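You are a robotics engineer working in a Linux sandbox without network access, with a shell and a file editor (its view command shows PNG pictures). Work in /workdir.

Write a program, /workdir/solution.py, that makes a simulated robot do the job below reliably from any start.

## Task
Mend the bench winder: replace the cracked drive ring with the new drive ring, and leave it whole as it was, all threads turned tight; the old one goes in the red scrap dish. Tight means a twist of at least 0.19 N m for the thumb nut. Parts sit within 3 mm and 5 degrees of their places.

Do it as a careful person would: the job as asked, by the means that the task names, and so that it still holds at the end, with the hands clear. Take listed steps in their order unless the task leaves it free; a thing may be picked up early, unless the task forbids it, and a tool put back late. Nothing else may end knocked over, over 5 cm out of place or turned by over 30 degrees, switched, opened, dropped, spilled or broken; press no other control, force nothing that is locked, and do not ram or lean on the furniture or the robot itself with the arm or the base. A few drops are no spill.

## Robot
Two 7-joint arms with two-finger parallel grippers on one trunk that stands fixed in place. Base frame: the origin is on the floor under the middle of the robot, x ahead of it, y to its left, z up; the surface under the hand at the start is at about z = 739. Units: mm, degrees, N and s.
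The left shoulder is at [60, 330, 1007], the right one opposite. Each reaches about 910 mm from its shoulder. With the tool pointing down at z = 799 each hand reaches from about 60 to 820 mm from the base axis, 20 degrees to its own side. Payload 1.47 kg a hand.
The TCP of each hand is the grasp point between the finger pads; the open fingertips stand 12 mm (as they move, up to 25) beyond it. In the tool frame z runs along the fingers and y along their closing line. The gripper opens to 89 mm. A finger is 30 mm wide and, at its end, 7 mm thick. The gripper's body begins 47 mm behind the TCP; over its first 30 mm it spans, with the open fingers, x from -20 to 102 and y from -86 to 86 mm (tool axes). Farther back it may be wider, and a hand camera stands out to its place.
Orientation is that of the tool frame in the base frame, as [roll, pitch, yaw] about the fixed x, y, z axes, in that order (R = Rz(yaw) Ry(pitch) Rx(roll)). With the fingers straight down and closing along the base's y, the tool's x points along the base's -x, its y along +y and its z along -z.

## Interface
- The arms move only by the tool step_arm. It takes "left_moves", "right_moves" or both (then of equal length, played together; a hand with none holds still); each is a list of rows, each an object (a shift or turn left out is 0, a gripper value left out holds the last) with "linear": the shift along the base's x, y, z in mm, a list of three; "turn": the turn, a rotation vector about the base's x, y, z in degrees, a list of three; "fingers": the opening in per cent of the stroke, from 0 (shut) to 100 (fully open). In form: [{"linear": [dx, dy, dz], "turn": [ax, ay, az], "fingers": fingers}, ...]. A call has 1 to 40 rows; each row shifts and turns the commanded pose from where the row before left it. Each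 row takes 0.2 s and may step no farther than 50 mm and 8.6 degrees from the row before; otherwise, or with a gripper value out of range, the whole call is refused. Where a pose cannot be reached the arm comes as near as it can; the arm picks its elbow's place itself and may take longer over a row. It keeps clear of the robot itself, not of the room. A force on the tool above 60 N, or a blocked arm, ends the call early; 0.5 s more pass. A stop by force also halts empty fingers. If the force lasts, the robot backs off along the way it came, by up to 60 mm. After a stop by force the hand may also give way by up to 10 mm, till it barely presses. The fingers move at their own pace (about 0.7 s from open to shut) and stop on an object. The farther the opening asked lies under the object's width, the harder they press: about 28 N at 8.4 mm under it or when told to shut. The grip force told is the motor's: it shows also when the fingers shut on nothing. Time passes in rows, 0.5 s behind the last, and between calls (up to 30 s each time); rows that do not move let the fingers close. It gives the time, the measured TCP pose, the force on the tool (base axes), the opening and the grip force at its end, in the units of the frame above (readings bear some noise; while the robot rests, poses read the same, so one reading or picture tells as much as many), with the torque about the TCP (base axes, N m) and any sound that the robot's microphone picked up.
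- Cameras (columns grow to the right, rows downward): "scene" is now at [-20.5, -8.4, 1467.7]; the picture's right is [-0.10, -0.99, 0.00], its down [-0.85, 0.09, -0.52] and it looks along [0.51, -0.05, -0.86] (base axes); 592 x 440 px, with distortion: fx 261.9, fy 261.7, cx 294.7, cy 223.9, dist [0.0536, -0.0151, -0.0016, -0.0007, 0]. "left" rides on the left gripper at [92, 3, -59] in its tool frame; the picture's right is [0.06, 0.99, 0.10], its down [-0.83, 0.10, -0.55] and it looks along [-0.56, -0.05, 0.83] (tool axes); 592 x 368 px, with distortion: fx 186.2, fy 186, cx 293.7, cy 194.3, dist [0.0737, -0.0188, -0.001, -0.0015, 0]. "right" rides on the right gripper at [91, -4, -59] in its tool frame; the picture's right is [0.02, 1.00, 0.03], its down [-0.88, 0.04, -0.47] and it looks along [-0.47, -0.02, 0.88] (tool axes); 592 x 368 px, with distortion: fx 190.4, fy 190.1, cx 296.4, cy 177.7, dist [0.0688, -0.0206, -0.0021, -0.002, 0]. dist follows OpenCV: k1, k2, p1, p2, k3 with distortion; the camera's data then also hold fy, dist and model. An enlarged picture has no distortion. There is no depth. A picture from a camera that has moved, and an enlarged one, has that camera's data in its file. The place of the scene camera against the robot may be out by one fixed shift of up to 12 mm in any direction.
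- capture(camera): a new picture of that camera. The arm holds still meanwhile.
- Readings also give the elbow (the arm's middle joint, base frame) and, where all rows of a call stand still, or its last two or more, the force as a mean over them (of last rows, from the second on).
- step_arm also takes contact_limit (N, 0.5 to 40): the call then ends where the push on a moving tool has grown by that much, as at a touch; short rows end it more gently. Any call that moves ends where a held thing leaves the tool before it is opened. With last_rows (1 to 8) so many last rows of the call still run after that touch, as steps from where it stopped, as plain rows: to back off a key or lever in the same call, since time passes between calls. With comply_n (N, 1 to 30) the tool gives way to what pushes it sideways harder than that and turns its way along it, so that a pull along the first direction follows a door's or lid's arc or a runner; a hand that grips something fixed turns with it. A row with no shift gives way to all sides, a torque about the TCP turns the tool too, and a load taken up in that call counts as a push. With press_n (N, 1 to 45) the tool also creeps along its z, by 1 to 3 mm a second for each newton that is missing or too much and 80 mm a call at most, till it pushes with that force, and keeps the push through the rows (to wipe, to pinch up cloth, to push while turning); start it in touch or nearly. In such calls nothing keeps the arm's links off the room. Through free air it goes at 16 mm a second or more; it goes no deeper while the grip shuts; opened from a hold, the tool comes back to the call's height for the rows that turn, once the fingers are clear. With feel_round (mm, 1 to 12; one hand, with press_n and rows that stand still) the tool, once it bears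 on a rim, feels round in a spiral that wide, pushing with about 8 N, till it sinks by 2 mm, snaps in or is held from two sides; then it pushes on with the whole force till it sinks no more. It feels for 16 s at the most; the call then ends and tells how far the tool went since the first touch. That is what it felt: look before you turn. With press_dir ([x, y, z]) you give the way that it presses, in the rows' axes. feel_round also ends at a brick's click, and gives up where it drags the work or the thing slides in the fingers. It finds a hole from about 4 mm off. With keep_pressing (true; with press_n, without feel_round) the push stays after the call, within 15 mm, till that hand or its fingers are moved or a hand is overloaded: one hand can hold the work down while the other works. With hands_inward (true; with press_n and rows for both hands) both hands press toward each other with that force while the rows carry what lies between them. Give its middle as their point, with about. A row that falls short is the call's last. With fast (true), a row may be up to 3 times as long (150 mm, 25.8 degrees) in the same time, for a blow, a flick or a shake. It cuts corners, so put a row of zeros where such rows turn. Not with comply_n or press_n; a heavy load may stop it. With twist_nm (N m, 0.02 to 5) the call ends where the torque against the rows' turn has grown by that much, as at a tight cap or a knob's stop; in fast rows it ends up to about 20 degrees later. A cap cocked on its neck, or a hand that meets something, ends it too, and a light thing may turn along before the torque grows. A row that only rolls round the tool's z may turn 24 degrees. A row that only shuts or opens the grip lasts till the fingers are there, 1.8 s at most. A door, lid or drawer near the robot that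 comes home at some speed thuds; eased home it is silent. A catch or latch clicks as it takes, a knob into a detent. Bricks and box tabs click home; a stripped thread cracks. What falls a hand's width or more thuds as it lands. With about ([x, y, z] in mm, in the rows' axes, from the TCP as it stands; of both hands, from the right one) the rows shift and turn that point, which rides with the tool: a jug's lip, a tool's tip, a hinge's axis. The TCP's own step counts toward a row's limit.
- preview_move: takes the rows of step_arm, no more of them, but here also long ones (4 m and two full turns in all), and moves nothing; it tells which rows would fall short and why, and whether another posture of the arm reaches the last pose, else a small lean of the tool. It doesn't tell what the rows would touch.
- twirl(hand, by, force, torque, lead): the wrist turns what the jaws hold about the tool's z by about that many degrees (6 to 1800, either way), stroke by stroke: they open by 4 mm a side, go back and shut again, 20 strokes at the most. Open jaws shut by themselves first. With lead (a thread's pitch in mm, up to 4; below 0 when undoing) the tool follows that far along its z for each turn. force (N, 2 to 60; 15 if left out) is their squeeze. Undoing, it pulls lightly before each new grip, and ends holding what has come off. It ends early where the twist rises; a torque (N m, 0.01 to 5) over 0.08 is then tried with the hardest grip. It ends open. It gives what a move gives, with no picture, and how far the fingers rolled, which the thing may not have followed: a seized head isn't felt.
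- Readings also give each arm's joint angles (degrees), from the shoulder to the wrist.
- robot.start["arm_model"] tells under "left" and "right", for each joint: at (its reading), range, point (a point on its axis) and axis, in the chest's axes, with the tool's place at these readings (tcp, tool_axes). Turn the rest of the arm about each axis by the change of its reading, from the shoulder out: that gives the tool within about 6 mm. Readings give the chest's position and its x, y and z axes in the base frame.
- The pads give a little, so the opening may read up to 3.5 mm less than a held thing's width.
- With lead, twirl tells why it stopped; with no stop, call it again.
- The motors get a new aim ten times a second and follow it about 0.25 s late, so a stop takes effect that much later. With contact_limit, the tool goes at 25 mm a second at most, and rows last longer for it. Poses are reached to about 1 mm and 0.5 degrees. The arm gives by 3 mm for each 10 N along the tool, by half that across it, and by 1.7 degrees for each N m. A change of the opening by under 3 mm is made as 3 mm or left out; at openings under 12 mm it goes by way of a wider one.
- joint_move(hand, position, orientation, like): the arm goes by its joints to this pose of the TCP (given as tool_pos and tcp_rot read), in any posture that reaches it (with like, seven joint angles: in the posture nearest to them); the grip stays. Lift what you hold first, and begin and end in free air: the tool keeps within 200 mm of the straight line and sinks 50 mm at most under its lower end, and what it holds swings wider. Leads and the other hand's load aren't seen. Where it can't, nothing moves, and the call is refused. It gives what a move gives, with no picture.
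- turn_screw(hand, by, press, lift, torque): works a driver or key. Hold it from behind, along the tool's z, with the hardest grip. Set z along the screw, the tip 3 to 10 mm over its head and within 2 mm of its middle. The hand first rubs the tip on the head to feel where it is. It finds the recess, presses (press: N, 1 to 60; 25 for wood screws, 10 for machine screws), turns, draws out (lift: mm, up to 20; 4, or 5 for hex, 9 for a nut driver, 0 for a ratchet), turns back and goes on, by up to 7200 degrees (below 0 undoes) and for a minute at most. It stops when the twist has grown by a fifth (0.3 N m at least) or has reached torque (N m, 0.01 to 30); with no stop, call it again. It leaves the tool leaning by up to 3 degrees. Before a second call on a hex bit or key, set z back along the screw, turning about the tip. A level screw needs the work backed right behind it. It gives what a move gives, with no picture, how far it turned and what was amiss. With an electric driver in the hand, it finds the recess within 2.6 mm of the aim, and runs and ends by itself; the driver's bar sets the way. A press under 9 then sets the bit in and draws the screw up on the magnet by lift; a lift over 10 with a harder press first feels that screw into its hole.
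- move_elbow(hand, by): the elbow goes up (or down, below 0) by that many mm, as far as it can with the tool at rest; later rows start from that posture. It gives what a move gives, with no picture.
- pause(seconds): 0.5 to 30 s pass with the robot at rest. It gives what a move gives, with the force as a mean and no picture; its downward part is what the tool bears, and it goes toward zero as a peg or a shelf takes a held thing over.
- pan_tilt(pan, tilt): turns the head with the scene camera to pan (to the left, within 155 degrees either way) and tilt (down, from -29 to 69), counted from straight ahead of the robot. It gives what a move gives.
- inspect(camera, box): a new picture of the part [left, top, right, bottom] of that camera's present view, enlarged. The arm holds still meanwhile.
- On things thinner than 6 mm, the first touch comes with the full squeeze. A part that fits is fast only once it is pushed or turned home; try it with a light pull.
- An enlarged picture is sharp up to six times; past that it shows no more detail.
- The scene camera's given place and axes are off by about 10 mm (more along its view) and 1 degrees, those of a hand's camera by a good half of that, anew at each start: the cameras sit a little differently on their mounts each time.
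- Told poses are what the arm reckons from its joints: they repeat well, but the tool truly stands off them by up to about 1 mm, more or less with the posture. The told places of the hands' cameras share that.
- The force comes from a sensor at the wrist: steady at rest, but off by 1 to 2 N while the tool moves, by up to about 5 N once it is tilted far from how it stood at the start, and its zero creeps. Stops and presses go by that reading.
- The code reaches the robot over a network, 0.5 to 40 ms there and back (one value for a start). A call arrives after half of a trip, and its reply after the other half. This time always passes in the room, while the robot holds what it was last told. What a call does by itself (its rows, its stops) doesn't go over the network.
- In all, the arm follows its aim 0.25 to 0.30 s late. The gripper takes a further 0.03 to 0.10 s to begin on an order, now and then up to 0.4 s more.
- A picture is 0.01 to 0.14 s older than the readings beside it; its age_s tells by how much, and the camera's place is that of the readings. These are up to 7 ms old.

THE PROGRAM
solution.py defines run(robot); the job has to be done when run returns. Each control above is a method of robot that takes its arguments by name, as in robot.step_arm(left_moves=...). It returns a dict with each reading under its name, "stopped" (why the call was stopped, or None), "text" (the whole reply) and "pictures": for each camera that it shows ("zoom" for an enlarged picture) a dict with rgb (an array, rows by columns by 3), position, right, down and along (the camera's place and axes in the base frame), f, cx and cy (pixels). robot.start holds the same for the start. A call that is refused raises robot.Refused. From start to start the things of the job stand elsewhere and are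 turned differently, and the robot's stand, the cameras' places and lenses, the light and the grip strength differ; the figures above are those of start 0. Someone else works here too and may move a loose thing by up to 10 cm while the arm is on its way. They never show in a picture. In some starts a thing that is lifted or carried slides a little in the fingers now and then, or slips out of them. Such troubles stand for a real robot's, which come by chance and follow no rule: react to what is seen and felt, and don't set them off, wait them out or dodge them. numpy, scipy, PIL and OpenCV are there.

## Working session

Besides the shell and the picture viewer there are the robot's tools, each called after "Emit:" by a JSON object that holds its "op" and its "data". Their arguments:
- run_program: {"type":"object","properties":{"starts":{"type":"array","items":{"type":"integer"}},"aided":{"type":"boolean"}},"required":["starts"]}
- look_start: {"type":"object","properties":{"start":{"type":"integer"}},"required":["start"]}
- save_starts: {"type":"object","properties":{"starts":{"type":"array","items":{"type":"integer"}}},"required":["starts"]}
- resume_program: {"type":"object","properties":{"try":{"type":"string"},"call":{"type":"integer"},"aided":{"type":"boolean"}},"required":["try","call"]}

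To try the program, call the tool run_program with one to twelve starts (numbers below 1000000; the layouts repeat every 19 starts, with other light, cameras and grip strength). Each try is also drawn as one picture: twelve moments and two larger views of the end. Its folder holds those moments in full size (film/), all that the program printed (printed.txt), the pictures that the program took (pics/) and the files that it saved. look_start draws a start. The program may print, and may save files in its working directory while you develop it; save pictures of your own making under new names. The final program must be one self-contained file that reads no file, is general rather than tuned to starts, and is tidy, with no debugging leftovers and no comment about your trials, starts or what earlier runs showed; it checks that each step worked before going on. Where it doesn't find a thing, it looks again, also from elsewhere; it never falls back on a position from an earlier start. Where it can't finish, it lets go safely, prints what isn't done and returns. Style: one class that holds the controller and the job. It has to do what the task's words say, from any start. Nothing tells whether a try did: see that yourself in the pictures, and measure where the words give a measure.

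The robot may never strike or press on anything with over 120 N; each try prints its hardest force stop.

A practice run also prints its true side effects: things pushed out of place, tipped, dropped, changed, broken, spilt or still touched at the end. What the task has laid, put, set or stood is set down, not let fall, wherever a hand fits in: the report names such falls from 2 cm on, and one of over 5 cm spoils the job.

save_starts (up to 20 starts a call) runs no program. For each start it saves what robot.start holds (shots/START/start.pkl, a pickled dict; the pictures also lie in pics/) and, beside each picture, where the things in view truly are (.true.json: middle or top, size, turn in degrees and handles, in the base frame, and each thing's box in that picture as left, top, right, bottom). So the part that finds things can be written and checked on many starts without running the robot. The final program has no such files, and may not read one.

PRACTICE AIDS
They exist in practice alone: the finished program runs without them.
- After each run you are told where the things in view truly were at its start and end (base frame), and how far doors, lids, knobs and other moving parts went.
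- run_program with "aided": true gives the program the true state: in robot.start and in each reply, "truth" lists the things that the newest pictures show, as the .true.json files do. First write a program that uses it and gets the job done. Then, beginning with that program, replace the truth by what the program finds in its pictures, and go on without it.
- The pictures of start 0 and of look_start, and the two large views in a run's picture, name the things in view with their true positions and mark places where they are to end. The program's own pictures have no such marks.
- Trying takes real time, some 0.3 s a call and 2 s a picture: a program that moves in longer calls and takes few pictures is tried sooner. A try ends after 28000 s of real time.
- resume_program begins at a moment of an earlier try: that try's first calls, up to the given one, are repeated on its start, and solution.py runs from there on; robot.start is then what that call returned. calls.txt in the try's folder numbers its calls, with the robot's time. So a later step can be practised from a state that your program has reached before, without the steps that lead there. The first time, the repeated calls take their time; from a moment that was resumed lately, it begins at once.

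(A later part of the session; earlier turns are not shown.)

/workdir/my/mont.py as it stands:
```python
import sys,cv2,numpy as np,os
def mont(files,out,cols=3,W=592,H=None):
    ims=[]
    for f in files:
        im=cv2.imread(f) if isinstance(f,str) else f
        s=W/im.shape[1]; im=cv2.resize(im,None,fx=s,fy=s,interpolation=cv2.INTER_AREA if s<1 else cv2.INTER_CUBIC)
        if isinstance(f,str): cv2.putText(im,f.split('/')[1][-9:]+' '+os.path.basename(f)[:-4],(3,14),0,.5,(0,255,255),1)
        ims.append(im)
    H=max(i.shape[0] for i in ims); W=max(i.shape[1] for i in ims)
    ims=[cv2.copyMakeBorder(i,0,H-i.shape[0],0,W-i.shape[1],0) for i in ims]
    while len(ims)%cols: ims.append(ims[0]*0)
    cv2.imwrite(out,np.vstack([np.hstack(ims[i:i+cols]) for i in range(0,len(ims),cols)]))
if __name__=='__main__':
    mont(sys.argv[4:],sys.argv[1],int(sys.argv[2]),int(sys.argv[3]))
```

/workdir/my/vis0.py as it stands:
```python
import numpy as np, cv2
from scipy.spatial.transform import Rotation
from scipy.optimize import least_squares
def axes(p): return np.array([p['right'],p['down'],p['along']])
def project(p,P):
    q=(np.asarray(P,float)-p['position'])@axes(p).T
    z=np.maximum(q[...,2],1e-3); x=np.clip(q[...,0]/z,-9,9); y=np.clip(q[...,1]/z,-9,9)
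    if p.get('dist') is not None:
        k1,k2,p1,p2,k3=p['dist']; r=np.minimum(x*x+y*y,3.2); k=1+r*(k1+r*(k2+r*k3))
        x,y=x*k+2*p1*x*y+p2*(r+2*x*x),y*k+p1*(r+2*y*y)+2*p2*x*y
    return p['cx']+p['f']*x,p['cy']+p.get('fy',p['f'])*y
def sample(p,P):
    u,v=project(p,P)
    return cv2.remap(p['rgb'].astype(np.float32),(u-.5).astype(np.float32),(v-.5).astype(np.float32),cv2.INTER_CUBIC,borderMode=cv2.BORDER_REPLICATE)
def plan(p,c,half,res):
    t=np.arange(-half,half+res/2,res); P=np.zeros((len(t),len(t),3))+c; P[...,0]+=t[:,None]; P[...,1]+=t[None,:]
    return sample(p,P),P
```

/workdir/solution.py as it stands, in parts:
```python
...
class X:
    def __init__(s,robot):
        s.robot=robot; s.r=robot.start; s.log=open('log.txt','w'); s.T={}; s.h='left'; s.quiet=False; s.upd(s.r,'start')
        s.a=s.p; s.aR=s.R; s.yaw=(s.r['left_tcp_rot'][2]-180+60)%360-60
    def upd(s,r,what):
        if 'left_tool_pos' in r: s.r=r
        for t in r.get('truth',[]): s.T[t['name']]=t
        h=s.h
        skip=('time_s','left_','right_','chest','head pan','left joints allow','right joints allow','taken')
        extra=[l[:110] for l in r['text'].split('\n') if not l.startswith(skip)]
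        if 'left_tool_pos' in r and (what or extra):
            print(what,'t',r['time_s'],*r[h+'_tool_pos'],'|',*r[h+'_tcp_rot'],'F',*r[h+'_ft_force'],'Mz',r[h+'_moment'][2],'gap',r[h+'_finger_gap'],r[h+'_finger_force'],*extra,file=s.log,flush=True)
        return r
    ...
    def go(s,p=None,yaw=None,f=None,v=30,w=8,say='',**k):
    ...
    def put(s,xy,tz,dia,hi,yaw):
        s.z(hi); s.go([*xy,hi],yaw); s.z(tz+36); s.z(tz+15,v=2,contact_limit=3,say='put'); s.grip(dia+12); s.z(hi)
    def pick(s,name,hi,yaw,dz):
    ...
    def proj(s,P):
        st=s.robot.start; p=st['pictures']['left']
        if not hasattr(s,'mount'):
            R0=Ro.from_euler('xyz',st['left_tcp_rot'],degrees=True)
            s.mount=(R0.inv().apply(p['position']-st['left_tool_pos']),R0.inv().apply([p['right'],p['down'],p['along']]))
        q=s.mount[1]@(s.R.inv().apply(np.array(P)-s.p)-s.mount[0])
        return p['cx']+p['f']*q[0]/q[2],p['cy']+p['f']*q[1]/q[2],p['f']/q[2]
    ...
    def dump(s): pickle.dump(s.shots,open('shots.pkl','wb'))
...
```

View /workdir/my/a.png

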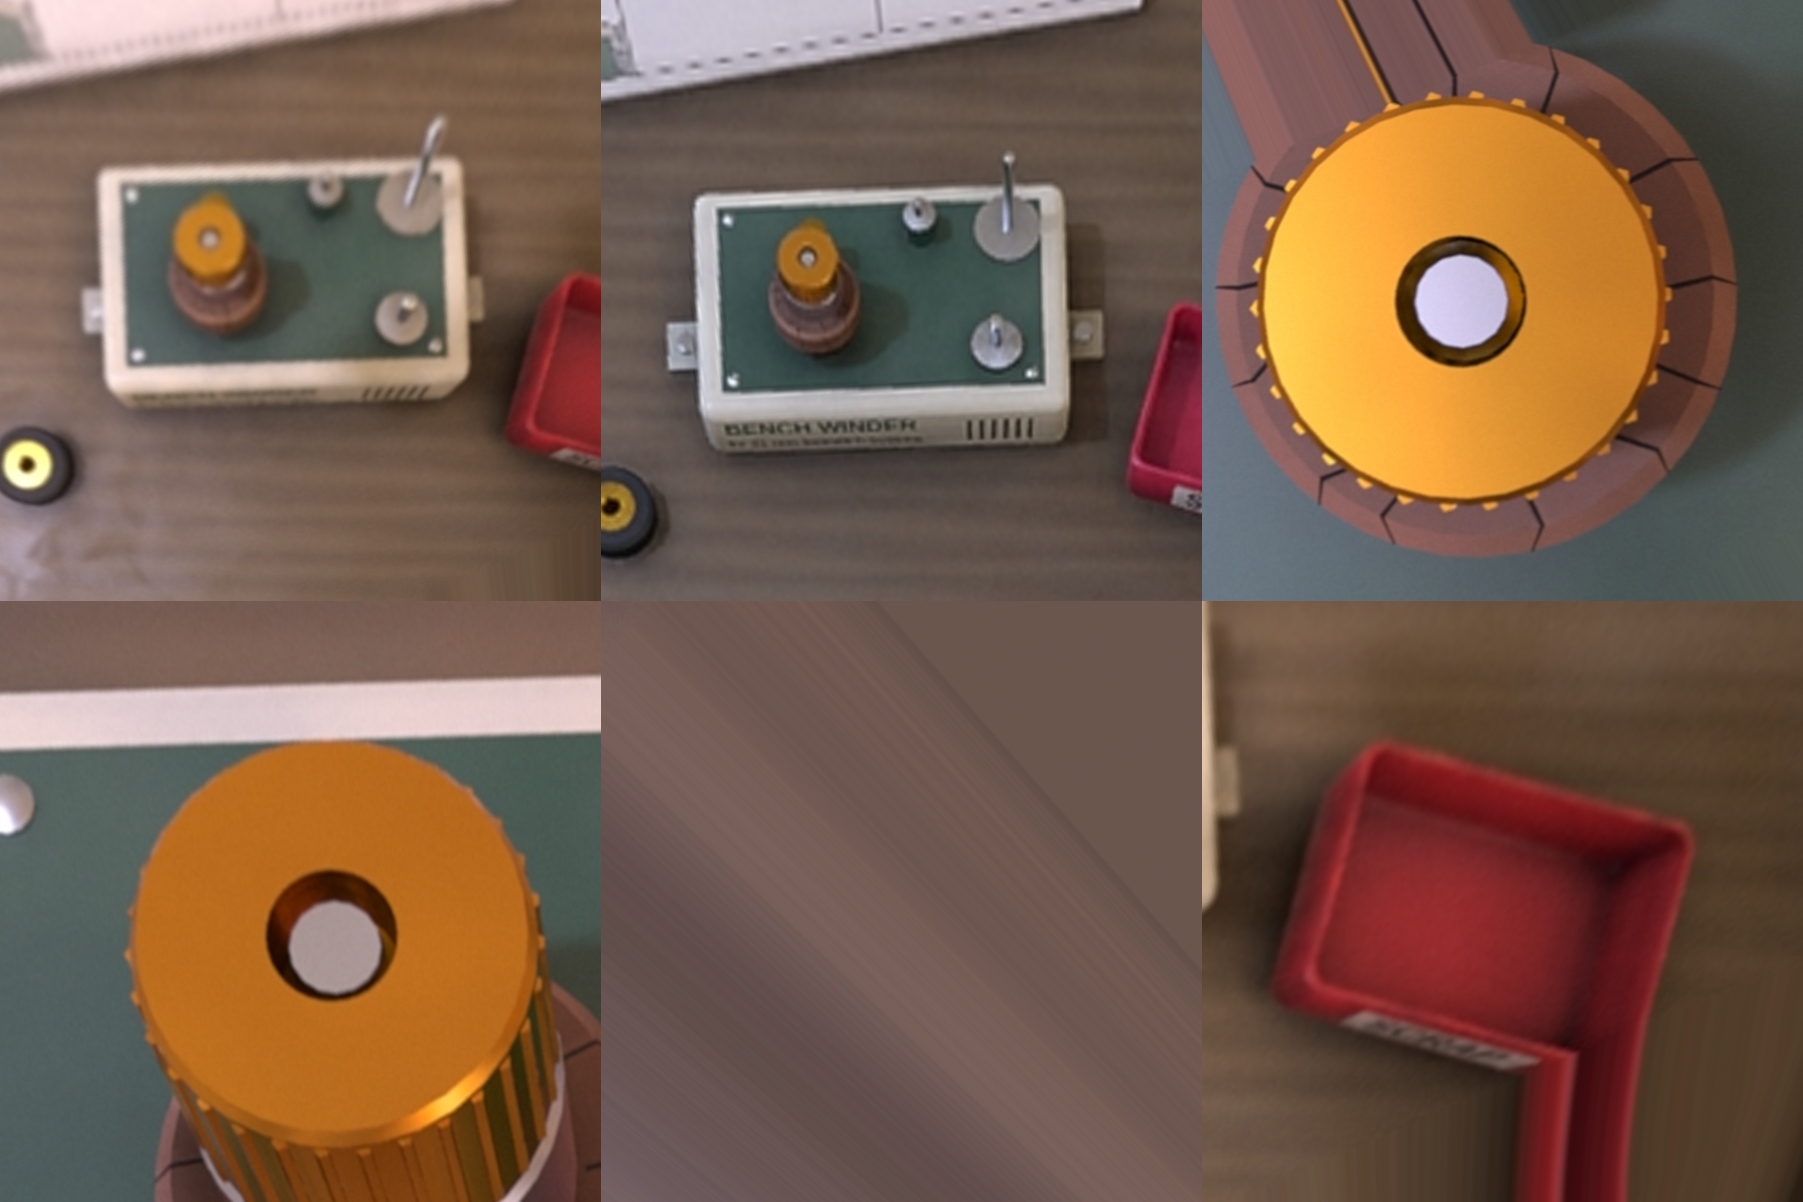

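```bash
cd /workdir; cat >> my/vis0.py <<'E'
from scipy.ndimage import gaussian_filter1d
def edge_field(im,soft=.04):
    L=np.log(cv2.GaussianBlur(np.maximum(im,0),(0,0),.8)+25)
    g=cv2.Sobel(L,cv2.CV_32F,0,1)/8+1j*cv2.Sobel(L,cv2.CV_32F,1,0)/8
    t=(g*g).sum(2)
    return t/(np.abs(t)+soft**2)
def circle_score(field,r):
    n=int(r+4); t=np.arange(-n,n+1); z=t[:,None]+1j*t[None,:]
    w=np.exp(-.5*((np.abs(z)-r)/1.)**2); k=w/w.sum()*np.exp(2j*np.angle(z))
    f=lambda a,b:cv2.filter2D(np.ascontiguousarray(a,np.float32),-1,b.astype(np.float32),borderType=cv2.BORDER_CONSTANT)
    return f(field.real,k.real)+f(field.imag,k.imag)
def find_face(p,c,radii,reach,scales,res=.25):
    im,P=plan(p,c,reach+max(radii)*max(scales)+1,res); F=edge_field(im); best=(-9,)
    ok=np.linalg.norm(P-c,axis=2)<=reach
    for s in scales:
        sc=np.mean([circle_score(F,r*s/res) for r in radii],0)*ok
        i=np.unravel_index(sc.argmax(),sc.shape)
        if sc[i]>best[0]: best=(sc[i],P[i],s)
    return best
def rim(p,c,r,side,span,basis=np.eye(3)[:2]):
    a=np.radians(np.arange(0,360,4)); d=np.c_[np.cos(a),np.sin(a)]@basis
    t=r+side*np.linspace(span,-span,61)
    im=sample(p,c+d[:,None]*t[None,:,None])
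    step=2*span/60
    g=np.linalg.norm(gaussian_filter1d(gaussian_filter1d(im,.7,axis=0,mode='wrap'),.08/step,axis=1,order=1,mode='nearest'),axis=2)/step
    peak=(g[:,1:-1]>=g[:,:-2])&(g[:,1:-1]>g[:,2:])&(g[:,1:-1]>np.maximum(.4*g.max(1,keepdims=True),25))
    k=peak.argmax(1)+1; ok=peak.any(1)
    return (c+d*t[k][:,None])[ok]
def fit_circle(p,c,r,side,span=1.):
    for sp in (span,span*.6):
        E=rim(p,c,r,side,sp)
        f=lambda x:np.linalg.norm(E[:,:2]-x[:2],axis=1)-x[2]
        o=least_squares(f,[c[0],c[1],r],loss='cauchy',f_scale=.08)
        c=np.r_[o.x[:2],c[2]]; r=o.x[2]
    return c,r,(np.abs(o.fun)<.15).sum()/90
E
cat > /tmp/c.py <<'E'
import pickle,glob,sys; sys.path.insert(0,'my')
from vis0 import *
np.set_printoptions(precision=2,suppress=True,linewidth=200)
for f in sorted(glob.glob('runs/008_*/shots.pkl')):
    S=pickle.load(open(f,'rb')); n=S[2]['T']['thumb nut']; c0=np.array([*n['centre'][:2],n['foot_top_z'][1]]); obs=[]; q=[]
    sc0=(c0[2]-S[2]['T']['new drive ring']['foot_top_z'][0])/84
    for s in S:
        if s['tag']!='nut': continue
        sc,c,k=find_face(s['pic'],c0,(4.25,13.1),12,np.arange(.86,1.15,.025))
        c1,r,g=fit_circle(s['pic'],c,4.25*k,1)
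        c2,r2,g2=fit_circle(s['pic'],c1,12.9*k,-1)
        obs.append((s['pic'],c1,r,r2)); q.append((sc,g,g2,np.linalg.norm(c1-c2)))
    def res(x,full=False):
        o=[];rs=[]
        for p,c,r,r2 in obs:
            A=axes(p); ray=A@(c-p['position']); d0=np.linalg.norm(ray); ray/=d0
            A2=Rotation.from_rotvec(np.radians(x[3:6])).as_matrix()@A
            v=A2@(x[6:9]-p['position']-x[:3]@A)
            o+=list(np.cross(v,ray)/.1); rs.append(np.array([r,r2])*np.linalg.norm(v)/d0)
        if full: return np.linalg.norm(np.reshape(o,(-1,3)),axis=1)*.1,np.array(rs)
        return np.r_[o,x[:3]/5,x[3:6]/.6,(x[8]-c0[2])/.1]
    o=least_squares(res,np.r_[np.zeros(6),c0]); e,rs=res(o.x,True)
    print(f[9:17],'cal',o.x[:6],'err',o.x[6:]-c0,'res',e,'min',np.min(q,0)[:3],'max',np.max(q,0)[3].round(2))
    print('    s %.3f'%sc0,rs[:,0],rs[:,1]/sc0)
    x=o.x
    for s in S:
        if s['tag']!='ring': continue
        p=dict(s['pic']); A=axes(p); p['position']=p['position']+x[:3]@A; p['right'],p['down'],p['along']=Rotation.from_rotvec(np.radians(x[3:6])).as_matrix()@A
        n=s['T']['new drive ring']; t=np.array([*n['centre'][:2],c0[2]-71*sc0])
        sc,c,k=find_face(p,t,(12,),12,np.arange(.86,1.15,.025)); c,r,g=fit_circle(p,c,12*k,-1);c2,r2,g2=fit_circle(p,c,5.1*k,1)
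        print('    ring',c-t,np.array([sc,r/sc0,g,r2,r2/sc0,g2]))
E
time python3 /tmp/c.py
```

```text
start0/s cal [ 1.96  1.78 -1.28  0.16  0.09  0.02] err [-0.28  0.73 -0.  ] res [0.16 0.19 0.25 0.18 0.2  0.04 0.12 0.24] min [0.83 1.   0.71] max 0.06
    s 1.036 [4.43 4.46 4.48 4.45 4.46 4.45 4.46 4.45] [12.94 12.92 12.98 12.88 12.96 12.85 12.9  12.89]
    ring [0.24 0.36 0.  ] [ 0.96 12.06  1.    5.29  5.11  0.98]
    ring [-0.94 -0.44  0.  ] [ 0.97 12.    1.    5.29  5.11  1.  ]
start14/ cal [ 0.83 -3.73 -3.17  0.41  0.26  0.58] err [-0.25 -0.32 -0.  ] res [0.57 0.7  0.21 0.22 0.13 0.29 0.45 0.64] min [0.82 1.   0.76] max 0.06
    s 1.036 [4.46 4.46 4.48 4.48 4.43 4.47 4.48 4.5 ] [12.95 12.87 12.92 12.86 12.83 12.88 12.91 12.95]
    ring [-0.3  -0.71  0.  ] [ 0.97 12.    1.    5.31  5.13  1.  ]
    ring [ 0.07 -0.98  0.  ] [ 0.96 12.02  1.    5.33  5.14  1.  ]
start15/ cal [ -5.86   1.94 -11.03  -0.2   -0.05  -0.17] err [-0.2   0.52 -0.  ] res [0.16 0.35 0.02 0.16 0.16 0.1  0.21 0.05] min [0.51 1.   0.81] max 0.06
    s 0.940 [3.96 3.99 3.99 3.99 3.99 3.98 4.03 3.98] [12.76 12.74 12.76 12.74 12.8  12.71 12.83 12.78]
    ring [-0.76 -0.27  0.  ] [ 0.97 11.93  1.    4.77  5.07  0.98]
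    ring [-0.42  0.11  0.  ] [ 0.97 11.9   1.    4.78  5.08  0.98]
start17/ cal [ 3.95 -4.55  2.73  0.11  0.69 -0.6 ] err [-0.92  0.05  0.  ] res [0.19 0.17 0.18 0.17 0.24 0.16 0.19 0.19] min [0.85 1.   0.83] max 0.06
    s 1.012 [4.34 4.37 4.35 4.37 4.33 4.37 4.35 4.36] [12.87 12.85 12.85 12.82 12.89 12.87 12.82 12.87]
    ring [-0.58  0.27  0.  ] [ 0.96 11.99  1.    5.17  5.11  1.  ]
    ring [-0.79  0.37  0.  ] [ 0.97 11.95  1.    5.18  5.12  1.  ]
start18/ cal [ 1.18 -4.67  3.03 -0.54 -0.11  0.81] err [-0.53 -0.74  0.  ] res [0.04 0.25 0.23 0.3  0.32 0.25 0.24 0.17] min [0.85 1.   0.86] max 0.08
    s 1.036 [4.49 4.53 4.49 4.52 4.48 4.55 4.53 4.5 ] [12.9  13.   12.93 12.96 12.99 13.08 13.03 12.95]
    ring [ 0.03 -0.06  0.  ] [ 0.95 12.02  1.    5.34  5.15  1.  ]
    ring [-53.59  31.12   0.  ] [ 0.12 62.57  0.07  4.39  4.23  0.  ]
start2/s cal [ 5.63  0.26 -6.98  0.29  0.28 -0.12] err [-0.   -0.57  0.  ] res [0.02 0.79 1.01 0.44 0.41 0.2  0.3  0.12] min [0.83 1.   0.78] max 0.07
    s 0.940 [4.02 4.02 4.05 4.05 4.04 4.02 4.05 4.03] [12.86 12.77 12.91 12.85 12.85 12.79 12.85 12.85]
    ring [-0.31 -0.19  0.  ] [ 0.97 11.95  1.    4.79  5.09  0.97]
    ring [-10.2    3.73   0.  ] [ 0.12 11.8   0.17  4.54  4.83  0.17]
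start6/s cal [-2.73 -2.81 -9.28  0.15 -1.14 -0.54] err [ 0.18  0.15 -0.  ] res [0.15 0.3  0.1  0.07 0.11 0.14 0.06 0.25] min [0.8  1.   0.66] max 0.44
    s 1.036 [4.48 4.5  4.47 4.49 4.5  4.51 4.49 4.5 ] [12.88 12.88 12.81 12.85 12.95 12.9  12.88 13.21]
    ring [-0.29  0.91  0.  ] [ 0.97 11.99  1.    5.34  5.15  1.  ]
    ring [-0.7   0.07  0.  ] [ 0.96 11.95  1.    5.34  5.16  1.  ]
start9/s cal [ 0.42  2.16 -4.98  0.8   0.14  0.41] err [-0.39 -0.23 -0.  ] res [0.2  0.25 0.23 0.49 0.29 0.23 0.25 0.39] min [0.78 1.   0.69] max 0.46
    s 1.048 [4.53 4.55 4.54 4.54 4.53 4.55 4.55 4.55] [12.88 12.89 12.89 12.88 12.89 12.87 12.91 13.27]
    ring [0.44 0.25 0.  ] [ 0.96 12.01  1.    5.41  5.17  0.98]
    ring [0.27 0.3  0.  ] [ 0.96 12.01  1.    5.42  5.18  0.99]
real	0m16.283s
user	0m15.886s
sys	0m0.108s
```

```bash
cd /workdir; cat > /tmp/c2.py <<'E'
import pickle,glob,sys; sys.path.insert(0,'my')
from vis0 import *
from mont import mont
print([(d['left_joint angles'][6],d['right_joint angles'][6]) for d in (pickle.load(open(f'shots/{s}/start.pkl','rb')) for s in range(20))])
ims=[]
for st,x,c0,s,yaw,tz in [(0,[1.96,1.78,-1.28,.16,.09,.02],[465.7,86.7],1.036,2,739),(15,[-5.86,1.94,-11.03,-.2,-.05,-.17],[694.8,53.5],.93,3,735)]:
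    S=pickle.load(open(f'runs/008_start{st}/shots.pkl','rb')); x=np.array(x)
    p=dict(S[2]['pic']); A=axes(p); p['position']=p['position']+x[:3]@A; p['right'],p['down'],p['along']=Rotation.from_rotvec(np.radians(x[3:6])).as_matrix()@A
    a,b=np.meshgrid(np.arange(100,-70,-.3),np.arange(90,-150,-.3),indexing='ij')
    R=Rotation.from_euler('z',yaw,degrees=True).as_matrix()
    P=np.stack([a,b,a*0+36],-1)*s@R.T+[*c0,tz]
    print((p['position']-[*c0,tz])@R/s)
    im=np.clip(sample(p,P),0,255).astype(np.uint8)[:,:,::-1].copy()
    for u in range(-60,100,20):
        for v in range(-140,90,20): cv2.drawMarker(im,(int((90-v)/.3),int((100-u)/.3)),(0,0,255) if u or v else (255,0,0),0,7)
    ims.append(im)
mont(ims,'my/a.png',2,800)
E
python3 /tmp/c2.py
```

```text
[(-135.3, -148.6), (-152.5, -144.4), (-142.9, -139.3), (-137.8, -132.8), (-143.5, -147.1), (-143.2, -139.8), (-140.1, -146.5), (-153.7, -150.2), (-149.1, -146.8), (-158.7, -143.3), (-132.2, -148.4), (156.2, -141.0), (-142.7, -147.2), (-149.0, -138.1), (-150.1, -139.4), (-143.6, -146.3), (-143.4, -146.0), (-141.3, -132.4), (-143.5, -133.3), (-143.7, -147.1)]
[-122.61348393  -22.58453179  269.06225676]
[-131.102909    -35.39991933  299.84486882]
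```

View /workdir/my/a.png

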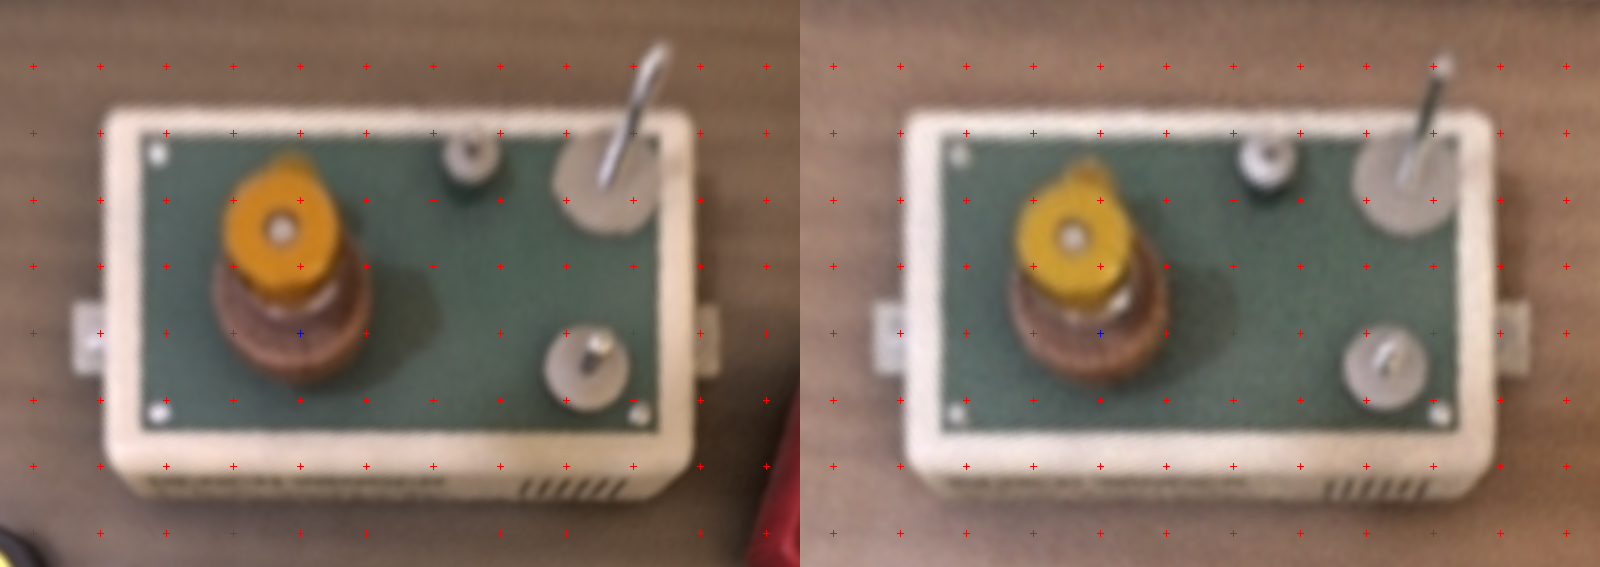

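```bash
cd /workdir; cat > my/main.py <<'E'
"""Mend the bench winder: swap its cracked drive ring for the new one.

The scene camera finds the winder.  The hand camera is then calibrated on the thumb nut, which also
gives the spindle's axis and the size of the parts.  Every part is looked at before it is gripped,
while it is held and after it is let go; a part that is not where it should be is sought and taken
again.  The tool always points down.  Its yaw is 0 with the hand camera on the robot's side.
Units are mm, degrees, N and N m.
"""
import cv2
import numpy as np
from scipy.ndimage import gaussian_filter1d, maximum_filter
from scipy.optimize import least_squares
from scipy.spatial.transform import Rotation

# The robot.
SIDE = {"left": 1, "right": -1}
STROKE = 88.8
FINGERTIP = ((0, 27, 42, 56, 70, 89), (24.4, 25.1, 24.1, 22.0, 18.8, 12.3))  # opening: tips beyond the TCP
REACH = 704.0  # level distance from the shoulder at which the tool still works pointing down
TABLE_ROUGHLY = 739.0

# The parts at scale 1.  "seat" is the height of the top face over the table when fitted, "bore" the
# radius of the hole in that face and "rims" the radii of its other circular edges.
NUT, COLLAR, OLD_RING, NEW_RING = "thumb nut", "clamp collar", "cracked drive ring", "new drive ring"
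RING = {"width": 42.0, "height": 13.0, "seat": 61.0, "bore": 5.12, "rims": (12.0, 20.0)}
PARTS = {
    NUT: {"width": 27.0, "height": 12.0, "seat": 84.0, "bore": 4.3, "rims": (13.0,)},
    COLLAR: {"width": 28.0, "height": 11.0, "seat": 72.0, "bore": 5.12, "rims": (13.4,)},
    OLD_RING: RING,
    NEW_RING: RING,
}
PITCH = 1.25
TWIST_WANTED, TWIST_ENOUGH = 0.28, 0.24

# The winder at scale 1, from the foot of its spindle: x to its back, y to its left.
SPINDLE_HEIGHT = 83.3
PLATE_HEIGHT = 36.0
PLATE = (-29.5, 60.0, -107.5, 48.0)  # x from, x to, y from, y to
BODY = (-40.0, 70.0, -118.0, 59.0)
LUGS = (3.0, 27.0, -138.0, 79.0)
POSTS = ((0, 0, 4, 84), (0, 0, 13, 48), (29, 0, 7.5, 62), (43, -91, 3, 84), (43, -50, 8, 56),
         (-12, -85, 4, 54))  # x, y, radius, height
DISH_HEIGHT, DISH_FLOOR = 28.0, 4.0

UP = np.array([0.0, 0.0, 1.0])
LEVEL = np.eye(3)[:2]


def turned(vectors, yaw):
    """Vectors (2 or 3 long) turned about the vertical."""
    vectors = np.asarray(vectors, float)
    n = vectors.shape[-1]
    return vectors @ Rotation.from_euler("z", yaw, degrees=True).as_matrix()[:n, :n].T


def wrapped(angle, period=360.0):
    return (angle + period / 2) % period - period / 2


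def tool_rotation(yaw):
    return Rotation.from_euler("xyz", [180, 0, 180 + yaw], degrees=True)


def fingertip(opening):
    return float(np.interp(opening, *FINGERTIP))


def box_distance(points, box):
    """Signed level distance of points from a box given as x from, x to, y from, y to."""
    x = np.maximum(box[0] - points[..., 0], points[..., 0] - box[1])
    y = np.maximum(box[2] - points[..., 1], points[..., 1] - box[3])
    return np.hypot(np.maximum(x, 0), np.maximum(y, 0)) + np.minimum(np.maximum(x, y), 0)


def circle(radius, count=90):
    angles = np.arange(count) * 2 * np.pi / count
    return radius * np.c_[np.cos(angles), np.sin(angles)]


def outline(box, count=50):
    """Points along the four sides of a box: first the two sides across x, then those across y."""
    xs, ys = np.linspace(*box[:2], count), np.linspace(*box[2:], count)
    return np.vstack([np.c_[np.full(count, x), ys] for x in box[:2]]
                     + [np.c_[xs, np.full(count, y)] for y in box[2:]])


def camera_axes(view):
    return np.array([view["right"], view["down"], view["along"]], float)


def project(view, points):
    """Picture column and row of base-frame points."""
    local = (np.asarray(points, float) - view["position"]) @ camera_axes(view).T
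    depth = np.maximum(local[..., 2], 1e-3)
    x, y = np.clip(local[..., 0] / depth, -9, 9), np.clip(local[..., 1] / depth, -9, 9)
    if view.get("dist") is not None:
        k1, k2, p1, p2, k3 = view["dist"]
        r2 = np.minimum(x * x + y * y, 3.2)
        k = 1 + r2 * (k1 + r2 * (k2 + r2 * k3))
        x, y = (x * k + 2 * p1 * x * y + p2 * (r2 + 2 * x * x),
                y * k + 2 * p2 * x * y + p1 * (r2 + 2 * y * y))
    return view["cx"] + view["f"] * x, view["cy"] + view.get("fy", view["f"]) * y


def in_view(view, points):
    u, v = project(view, points)
    rows, columns = view["rgb"].shape[:2]
    return (u > 1) & (u < columns - 1) & (v > 1) & (v < rows - 1)


def sample(view, points):
    """The picture's colours at a two-dimensional array of base-frame points."""
    u, v = project(view, points)
    colours = cv2.remap(view["rgb"].astype(np.float32), np.float32(u - 0.5), np.float32(v - 0.5),
                        cv2.INTER_CUBIC, borderMode=cv2.BORDER_REPLICATE)
    return np.maximum(colours, 0)


def plan(view, centre, half, cell):
    """The picture redrawn from above on the level plane through centre, and its grid of points."""
    steps = np.arange(-half, half + cell / 2, cell)
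    grid = np.zeros((len(steps), len(steps), 3)) + centre
    grid[..., 0] += steps[:, None]
    grid[..., 1] += steps[None, :]
    return sample(view, grid), grid


def tones(colours):
    """Lightness, redness and yellowness as logarithms: their differences survive a colour cast."""
    r, g, b = np.moveaxis(np.log(np.asarray(colours, np.float32) + 6), -1, 0)
    return np.stack([(r + g + b) / 3, r - g, (r + g) / 2 - b], -1)


def band_tone(view, centre, inner, outer):
    """Median tone of a level band round centre."""
    points = np.array([centre + circle(r, 48) @ LEVEL for r in np.linspace(inner, outer, 5)])
    return np.median(tones(sample(view, points)).reshape(-1, 3), 0)


def squared_gradient(image, blur):
    """Colour gradient as a complex square, so that an edge counts the same whichever side is lighter."""
    logs = np.log(cv2.GaussianBlur(image, (0, 0), blur) + 25)
    gradient = (cv2.Sobel(logs, cv2.CV_32F, 0, 1) + 1j * cv2.Sobel(logs, cv2.CV_32F, 1, 0)) / 8
    return (gradient * gradient).sum(2)


def edge_field(image, faint=0.035):
    square = squared_gradient(image, 0.8)
    return square / (np.abs(square) + faint ** 2)


def circle_score(field, radius):
    """For each cell, how much of a circle of this radius (in cells) round it runs along edges."""
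    steps = np.arange(-int(radius + 4), int(radius + 4) + 1)
    z = steps[:, None] + 1j * steps[None, :]
    weight = np.exp(-0.5 * (np.abs(z) - radius) ** 2)
    kernel = weight / weight.sum() * np.exp(2j * np.angle(z))
    return sum(cv2.filter2D(np.float32(take(field)), -1, np.float32(take(kernel)),
                            borderType=cv2.BORDER_CONSTANT) for take in (np.real, np.imag))


def find_circles(view, centre, radii, reach, scales, cell):
    """Places within reach where level concentric circles show, best first: (score, centre, scale)."""
    image, grid = plan(view, centre, reach + max(radii) * max(scales) + 2, cell)
    field = edge_field(image) * in_view(view, grid)
    scores = np.array([np.mean([circle_score(field, r * s / cell) for r in radii], 0) for s in scales])
    best = scores.max(0) * (np.linalg.norm(grid - centre, axis=2) <= reach)
    peaks = np.argwhere((best == maximum_filter(best, int(16 / cell))) & (best > 0.1))
    found = [(float(best[i, j]), grid[i, j], scales[scores[:, i, j].argmax()]) for i, j in peaks]
    return sorted(found, key=lambda item: -item[0])[:25]


def rim_points(view, centre, radius, span, plane=LEVEL):
    """Points of a round edge: on each spoke the first clear step met from radius + span on."""
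    spokes = circle(1.0) @ plane
    radii = radius + np.linspace(span, -span, 61)
    cell = abs(span) / 30
    strip = gaussian_filter1d(sample(view, centre + spokes[:, None] * radii[None, :, None]), 0.7, 0, mode="wrap")
    slope = np.linalg.norm(gaussian_filter1d(strip, 0.08 / cell, 1, order=1, mode="nearest"), axis=2) / cell
    inner = slope[:, 1:-1]
    peaks = (inner >= slope[:, :-2]) & (inner > slope[:, 2:])
    peaks &= inner > np.maximum(0.4 * slope.max(1, keepdims=True), 20)
    return (centre + spokes * radii[peaks.argmax(1) + 1, None])[peaks.any(1)]


def fit_rim(view, centre, radius, span):
    """A level round edge, exactly: centre, radius and the share of it that is seen."""
    share = 0.0
    for width in (span, 0.6 * span):
        points = rim_points(view, centre, radius, width)[:, :2]
        if len(points) < 20:
            return centre, radius, 0.0
        fit = least_squares(lambda x: np.linalg.norm(points - x[:2], axis=1) - x[2],
                            [*centre[:2], radius], loss="cauchy", f_scale=0.08)
        if np.abs(fit.x - [*centre[:2], radius]).max() > 1.5:
            return centre, radius, 0.0
        centre, radius = np.r_[fit.x[:2], centre[2]], fit.x[2]
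        share = (np.abs(fit.fun) < 0.2).sum() / 90
    return centre, radius, share


def at_height(view, point, z):
    """Where the camera's ray through a point is at height z."""
    ray = point - view["position"]
    return view["position"] + ray * (z - view["position"][2]) / ray[2]


def rectangles(mask, grid):
    """The blobs of a plan's mask, largest first: (centre, long side, short side, heading of the short side)."""
    found = []
    contours = cv2.findContours(np.uint8(mask), cv2.RETR_EXTERNAL, cv2.CHAIN_APPROX_NONE)[0]
    for contour in sorted(contours, key=cv2.contourArea, reverse=True)[:8]:
        centre, (a, b), angle = cv2.minAreaRect(np.float32(grid[contour[:, 0, 1], contour[:, 0, 0], :2]))
        found.append((np.array(centre), max(a, b), min(a, b), wrapped(angle + (90 if a > b else 0), 180)))
    return found


class WinderMender:
    """Controller and job.  A step that cannot be done raises RuntimeError."""

    def __init__(self, robot):
        self.robot = robot
        self.reading = robot.start
        self.hand = "left"
        self.arms = {hand: self.describe_arm(hand) for hand in SIDE}
        self.table = TABLE_ROUGHLY
        self.scale = 1.0
        self.spindle = None  # x and y of its axis
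        self.heading = 0.0  # of the winder
        self.scene_shift = np.zeros(3)  # correction of the scene camera's place
        self.dish = None  # centre, long side, short side, heading
        self.places = {}  # part: centre of its top face where it was last seen
        self.held = None  # the part in the fingers
        self.hold = np.zeros(3)  # centre of its top face from the TCP, at yaw 0
        self.done = []

    # ------------------------------------------------------------------ arms

    def describe_arm(self, hand):
        """What is tracked for one arm: its commanded pose, its shoulder and its camera's mount."""
        start = self.robot.start
        position = np.array(start[hand + "_tool_pos"], float)
        rotation = Rotation.from_euler("xyz", start[hand + "_tcp_rot"], degrees=True)
        picture = start["pictures"][hand]
        return {
            "aim": position,
            "rotation": rotation,
            "yaw": wrapped(start[hand + "_tcp_rot"][2] - 180),
            "shoulder": (np.add(start["chest position"], start["arm_model"][hand]["point"][0]))[:2],
            "lens": picture,
            "mount": rotation.inv().apply(picture["position"] - position),
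            "mount axes": rotation.inv().apply(camera_axes(picture)),
            "mount error": np.zeros(6),
            "calibrated": False,
        }

    @property
    def arm(self):
        return self.arms[self.hand]

    @property
    def aim(self):
        return self.arm["aim"]

    @property
    def yaw(self):
        return self.arm["yaw"]

    def read(self, name):
        return np.array(self.reading[f"{self.hand}_{name}"], float)

    def rotation(self):
        return Rotation.from_euler("xyz", self.read("tcp_rot"), degrees=True)

    def step(self, rows, **options):
        self.reading = self.robot.step_arm(**{self.hand + "_moves": rows}, **options)
        return self.reading["stopped"]

    def fingers(self, opening):
        self.step([{"fingers": float(np.clip(100 * opening / STROKE, 0, 100))}])

    def reaches(self, point, hand=None, spare=0.0):
        return np.linalg.norm(point[:2] - self.arms[hand or self.hand]["shoulder"]) <= REACH - spare

    def middle_yaw(self, point):
        """The yaw at which the last joint is mid-range over a point: the camera faces the shoulder."""
        x, y = point[:2] - self.arm["shoulder"]
        return np.degrees(np.arctan2(y, x)) + 180 * SIDE[self.hand]

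    def easy_yaw(self, point):
        """The yaw nearest to 0 that the wrist allows over a point."""
        middle = self.middle_yaw(point)
        return float(np.clip(0.0, middle - 155, middle + 155))

    def move(self, xy=None, z=None, yaw=None, opening=None, pace=30.0, spin=8.0, pivot=None, free=True,
             **options):
        """One straight move of the TCP, or of a pivot (an offset at yaw 0) that rides with it.

        Rows are relative to the commanded pose, which is not reported.  It is tracked here and, after
        moves that end in free air, drawn toward the readings.  Returns whether the move ran to its end.
        """
        arm = self.arm
        pivot = np.zeros(3) if pivot is None else np.r_[pivot[:2], 0.0]
        first_yaw, last_yaw = self.yaw, self.yaw if yaw is None else yaw
        origin = self.aim + turned(pivot, first_yaw)
        goal = np.r_[origin[:2] if xy is None else xy[:2], origin[2] if z is None else z]
        count = int(np.clip(np.ceil(max(np.linalg.norm(goal - origin) / pace,
                                        abs(last_yaw - first_yaw) / spin)), 1, 34))
        strides = [1.0] * count if options or count < 3 else [0.33, 0.67] + [1.0] * (count - 1) + [0.67, 0.33]
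        shares = np.cumsum(strides) / sum(strides)
        if spin > 8:
            shares = np.r_[0.0, shares]
        rows, position, rotation = [], self.aim, arm["rotation"]
        for share in shares:
            row_yaw = first_yaw + share * (last_yaw - first_yaw)
            row_position = origin + share * (goal - origin) - turned(pivot, row_yaw)
            row = {"linear": (row_position - position).tolist(),
                   "turn": (tool_rotation(row_yaw) * rotation.inv()).as_rotvec(degrees=True).tolist()}
            if opening is not None:
                row["fingers"] = min(100.0, 100 * opening / STROKE)
            rows.append(row)
            position, rotation = row_position, tool_rotation(row_yaw)
        if free and not options:
            rows.append({"linear": [0, 0, 0]})
        stopped = self.step(rows, **options)

        measured = self.read("tool_pos")
        halfway = (first_yaw + last_yaw) / 2
        measured_yaw = halfway + wrapped(self.read("tcp_rot")[2] - 180 - halfway)
        short = "out of reach" in self.reading["text"]
        if short or "feel_round" in options or (stopped and "contact_limit" not in options):
            position, rotation, last_yaw = measured, self.rotation(), measured_yaw
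        elif stopped:
            way = position - self.aim
            position = self.aim + way * ((measured - self.aim) @ way) / max(way @ way, 1e-6)
        elif "press_n" in options:
            position = np.r_[position[:2], measured[2]]
        elif free:
            position = position + 0.3 * (measured - position)
            rotation = Rotation.from_rotvec(0.3 * (self.rotation() * rotation.inv()).as_rotvec()) * rotation
        arm.update(aim=position, rotation=rotation, yaw=last_yaw)
        return not stopped and not short

    def creep(self, z, limit, pace=2.0):
        """Go up or down slowly till the push has grown by limit.  Returns whether nothing was met."""
        return self.move(z=z, pace=pace, free=False, contact_limit=limit)

    @property
    def travel_height(self):
        """TCP height at which a held part clears everything on the winder."""
        return self.table + SPINDLE_HEIGHT * self.scale + 50

    def travel(self, xy, yaw=None, z=None, opening=None):
        """Rise clear of the work, then go over a point."""
        xy = np.asarray(xy, float)[:2]
        z = self.travel_height if z is None else z
        if self.aim[2] < self.travel_height - 5:
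            self.move(z=self.travel_height, pace=20)
        limit = REACH + 4 - 0.3 * max(0.0, z - self.travel_height)
        out = xy - self.arm["shoulder"]
        xy = self.arm["shoulder"] + out * min(1.0, limit / np.linalg.norm(out))
        return self.move(xy, z, self.easy_yaw(xy) if yaw is None else yaw, opening, pace=25 if self.held else 40)

    def park(self):
        """Take the hand out to its own side, clear of the work, of the other arm and of the scene view."""
        side = SIDE[self.hand]
        self.move(z=max(self.aim[2], self.travel_height))
        spot = self.arm["shoulder"] + [170, 250 * side]
        self.move(spot, self.table + 330, self.middle_yaw(spot) - 140 * side, pace=45)

    def unwind_wrist(self):
        """Count the yaw so that it agrees with the last joint's reading."""
        by_joint = self.middle_yaw(self.aim) + SIDE[self.hand] * self.read("joint angles")[6]
        self.arm["yaw"] = by_joint + wrapped(self.yaw - by_joint)
        if abs(self.yaw) > 180:
            self.move(yaw=self.middle_yaw(self.aim), spin=20)

    def use(self, hand):
        if hand != self.hand:
            self.park()
            self.hand = hand

    def other_hand(self):
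        return "right" if self.hand == "left" else "left"

    # --------------------------------------------------------------- cameras

    def corrected(self, picture, error=None):
        """A hand camera's picture with the camera where the calibration says it is."""
        error = self.arm["mount error"] if error is None else error
        axes = camera_axes(picture)
        right, down, along = Rotation.from_rotvec(error[3:], degrees=True).as_matrix() @ axes
        return dict(picture, position=picture["position"] + error[:3] @ axes, right=right, down=down, along=along)

    def enlarge(self, camera, view, point, radius):
        """An enlarged picture of what lies within radius of a point, given the camera's present view."""
        rows, columns = view["rgb"].shape[:2]
        u, v = project(view, point + circle(radius, 16) @ LEVEL)
        u, v = np.clip(u, 0, columns), np.clip(v, 0, rows)
        share = np.clip(max(np.ptp(u) / columns, np.ptp(v) / rows), 1 / 6, 0.9)
        width, height = share * columns, share * rows
        left = np.clip((u.min() + u.max() - width) / 2, 0, columns - width)
        top = np.clip((v.min() + v.max() - height) / 2, 0, rows - height)
        box = [int(left), int(top), int(left + width), int(top + height)]
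        return self.robot.inspect(camera=camera, box=box)["pictures"]["zoom"]

    def hand_picture(self, point, radius):
        rotation = self.rotation()
        right, down, along = rotation.apply(self.arm["mount axes"])
        present = dict(self.arm["lens"], right=right, down=down, along=along,
                       position=self.read("tool_pos") + rotation.apply(self.arm["mount"]))
        return self.enlarge(self.hand, self.corrected(present), point, radius)

    def hand_view(self, point, radius):
        return self.corrected(self.hand_picture(point, radius))

    def scene_view(self, point, radius):
        """Turn the head to a point and take an enlarged picture of what lies round it."""
        x, y, z = point - self.robot.start["pictures"]["scene"]["position"]
        self.reading = self.robot.pan_tilt(pan=float(np.degrees(np.arctan2(y, x))),
                                           tilt=float(min(68.0, np.degrees(np.arctan2(-z, np.hypot(x, y))))))
        whole = self.robot.capture(camera="scene")["pictures"]["scene"]
        picture = self.enlarge("scene", whole, point, radius)
        return dict(picture, position=picture["position"] + self.scene_shift)

    def see_face(self, view, part, guess, reach, spread=0.05):
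        """A part's level top face near a guess: its centre on the guess's plane and its scale there."""
        shape = PARTS[part]
        scales = self.scale * (1 + np.linspace(-spread, spread, 1 + 2 * int(np.ceil(spread / 0.025))))
        for score, centre, scale in find_circles(view, guess, (shape["bore"], shape["rims"][0]), reach,
                                                 scales, 0.25 if reach < 20 else 0.35)[:3]:
            if score < 0.3:
                break
            radius, span = (shape["rims"][0], -1.0) if shape is RING else (shape["bore"], 1.0)
            centre, measured, share = fit_rim(view, centre, radius * scale, span)
            if share > 0.55:
                return centre, measured / radius
        return None

    def fit_camera(self, sightings, point, height_doubt):
        """Fit the camera's mount error and the one point that all sightings show; gives point, scale, misses."""
        rays = [camera_axes(view) @ (centre - view["position"]) for _, view, centre, _ in sightings]

        def offsets(x):
            views = [self.corrected(sighting[0], x[:6]) for sighting in sightings]
            return [camera_axes(view) @ (x[6:] - view["position"]) for view in views]

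        def misses(x):
            return np.array([np.cross(a, b) / np.linalg.norm(b) for a, b in zip(offsets(x), rays)])

        x = least_squares(lambda x: np.r_[misses(x).ravel() / 0.25, x[:3] / 5, x[3:6] / 0.6,
                                          (x[8] - point[2]) / height_doubt],
                          np.r_[self.arm["mount error"], point], loss="soft_l1", f_scale=2.0).x
        self.arm["mount error"] = x[:6]
        scale = np.median([sighting[3] * np.linalg.norm(a) / np.linalg.norm(b)
                           for sighting, a, b in zip(sightings, offsets(x), rays)])
        return x[6:], float(scale), np.linalg.norm(misses(x), axis=1)

    def sight(self, sightings, part, point, pose, reach, spread):
        """Add a sighting of a part from a pose: turn from the middle yaw, shift inward and across, height."""
        turn, inward, across, height = pose
        middle = self.middle_yaw(point)
        self.move(point[:2] + turned([inward, across], middle), point[2] + height, middle + SIDE[self.hand] * turn)
        picture = self.hand_picture(point, reach + 18)
        view = self.corrected(picture)
        face = self.see_face(view, part, point, reach, spread)
        if face:
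            sightings.append((picture, view, *face))
        return face is not None

    def calibrate_on_nut(self, guess):
        """Look at the nut from all round and touch it: gives the camera's mount, the axis and the scale."""
        sightings = []
        self.arm["mount error"] = np.zeros(6)
        if not any(self.sight(sightings, NUT, guess, pose, 45, 0.2)
                   for pose in ((-145, 45, 0, 120), (-110, 30, 30, 100))):
            return False
        point = self.fit_camera(sightings, guess, 10.0)[0]
        for pose in ((-145, 30, 55, 70), (-145, 30, -55, 70), (-60, 0, 0, 60)):
            self.sight(sightings, NUT, point, pose, 18, 0.2)
            point = self.fit_camera(sightings, point, 10.0)[0]
        if len(sightings) < 3:
            return False
        self.move(point, point[2] + fingertip(0) + 36, opening=0)
        self.fingers(0)
        if self.creep(point[2] + fingertip(0) - 22, 3.0):
            return False
        point[2] = self.read("tool_pos")[2] - fingertip(0)
        self.move(z=self.aim[2] + 8)
        self.fingers(64)
        for turn in (-135, -45, 45, 135):
            point, self.scale, _ = self.fit_camera(sightings, point, 0.05)
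            self.sight(sightings, NUT, point, (turn, 0, 0, 24), 8, 0.08)
        point, self.scale, misses = self.fit_camera(sightings, point, 0.05)
        self.move(z=point[2] + 50)
        self.move(yaw=self.easy_yaw(point), spin=22)
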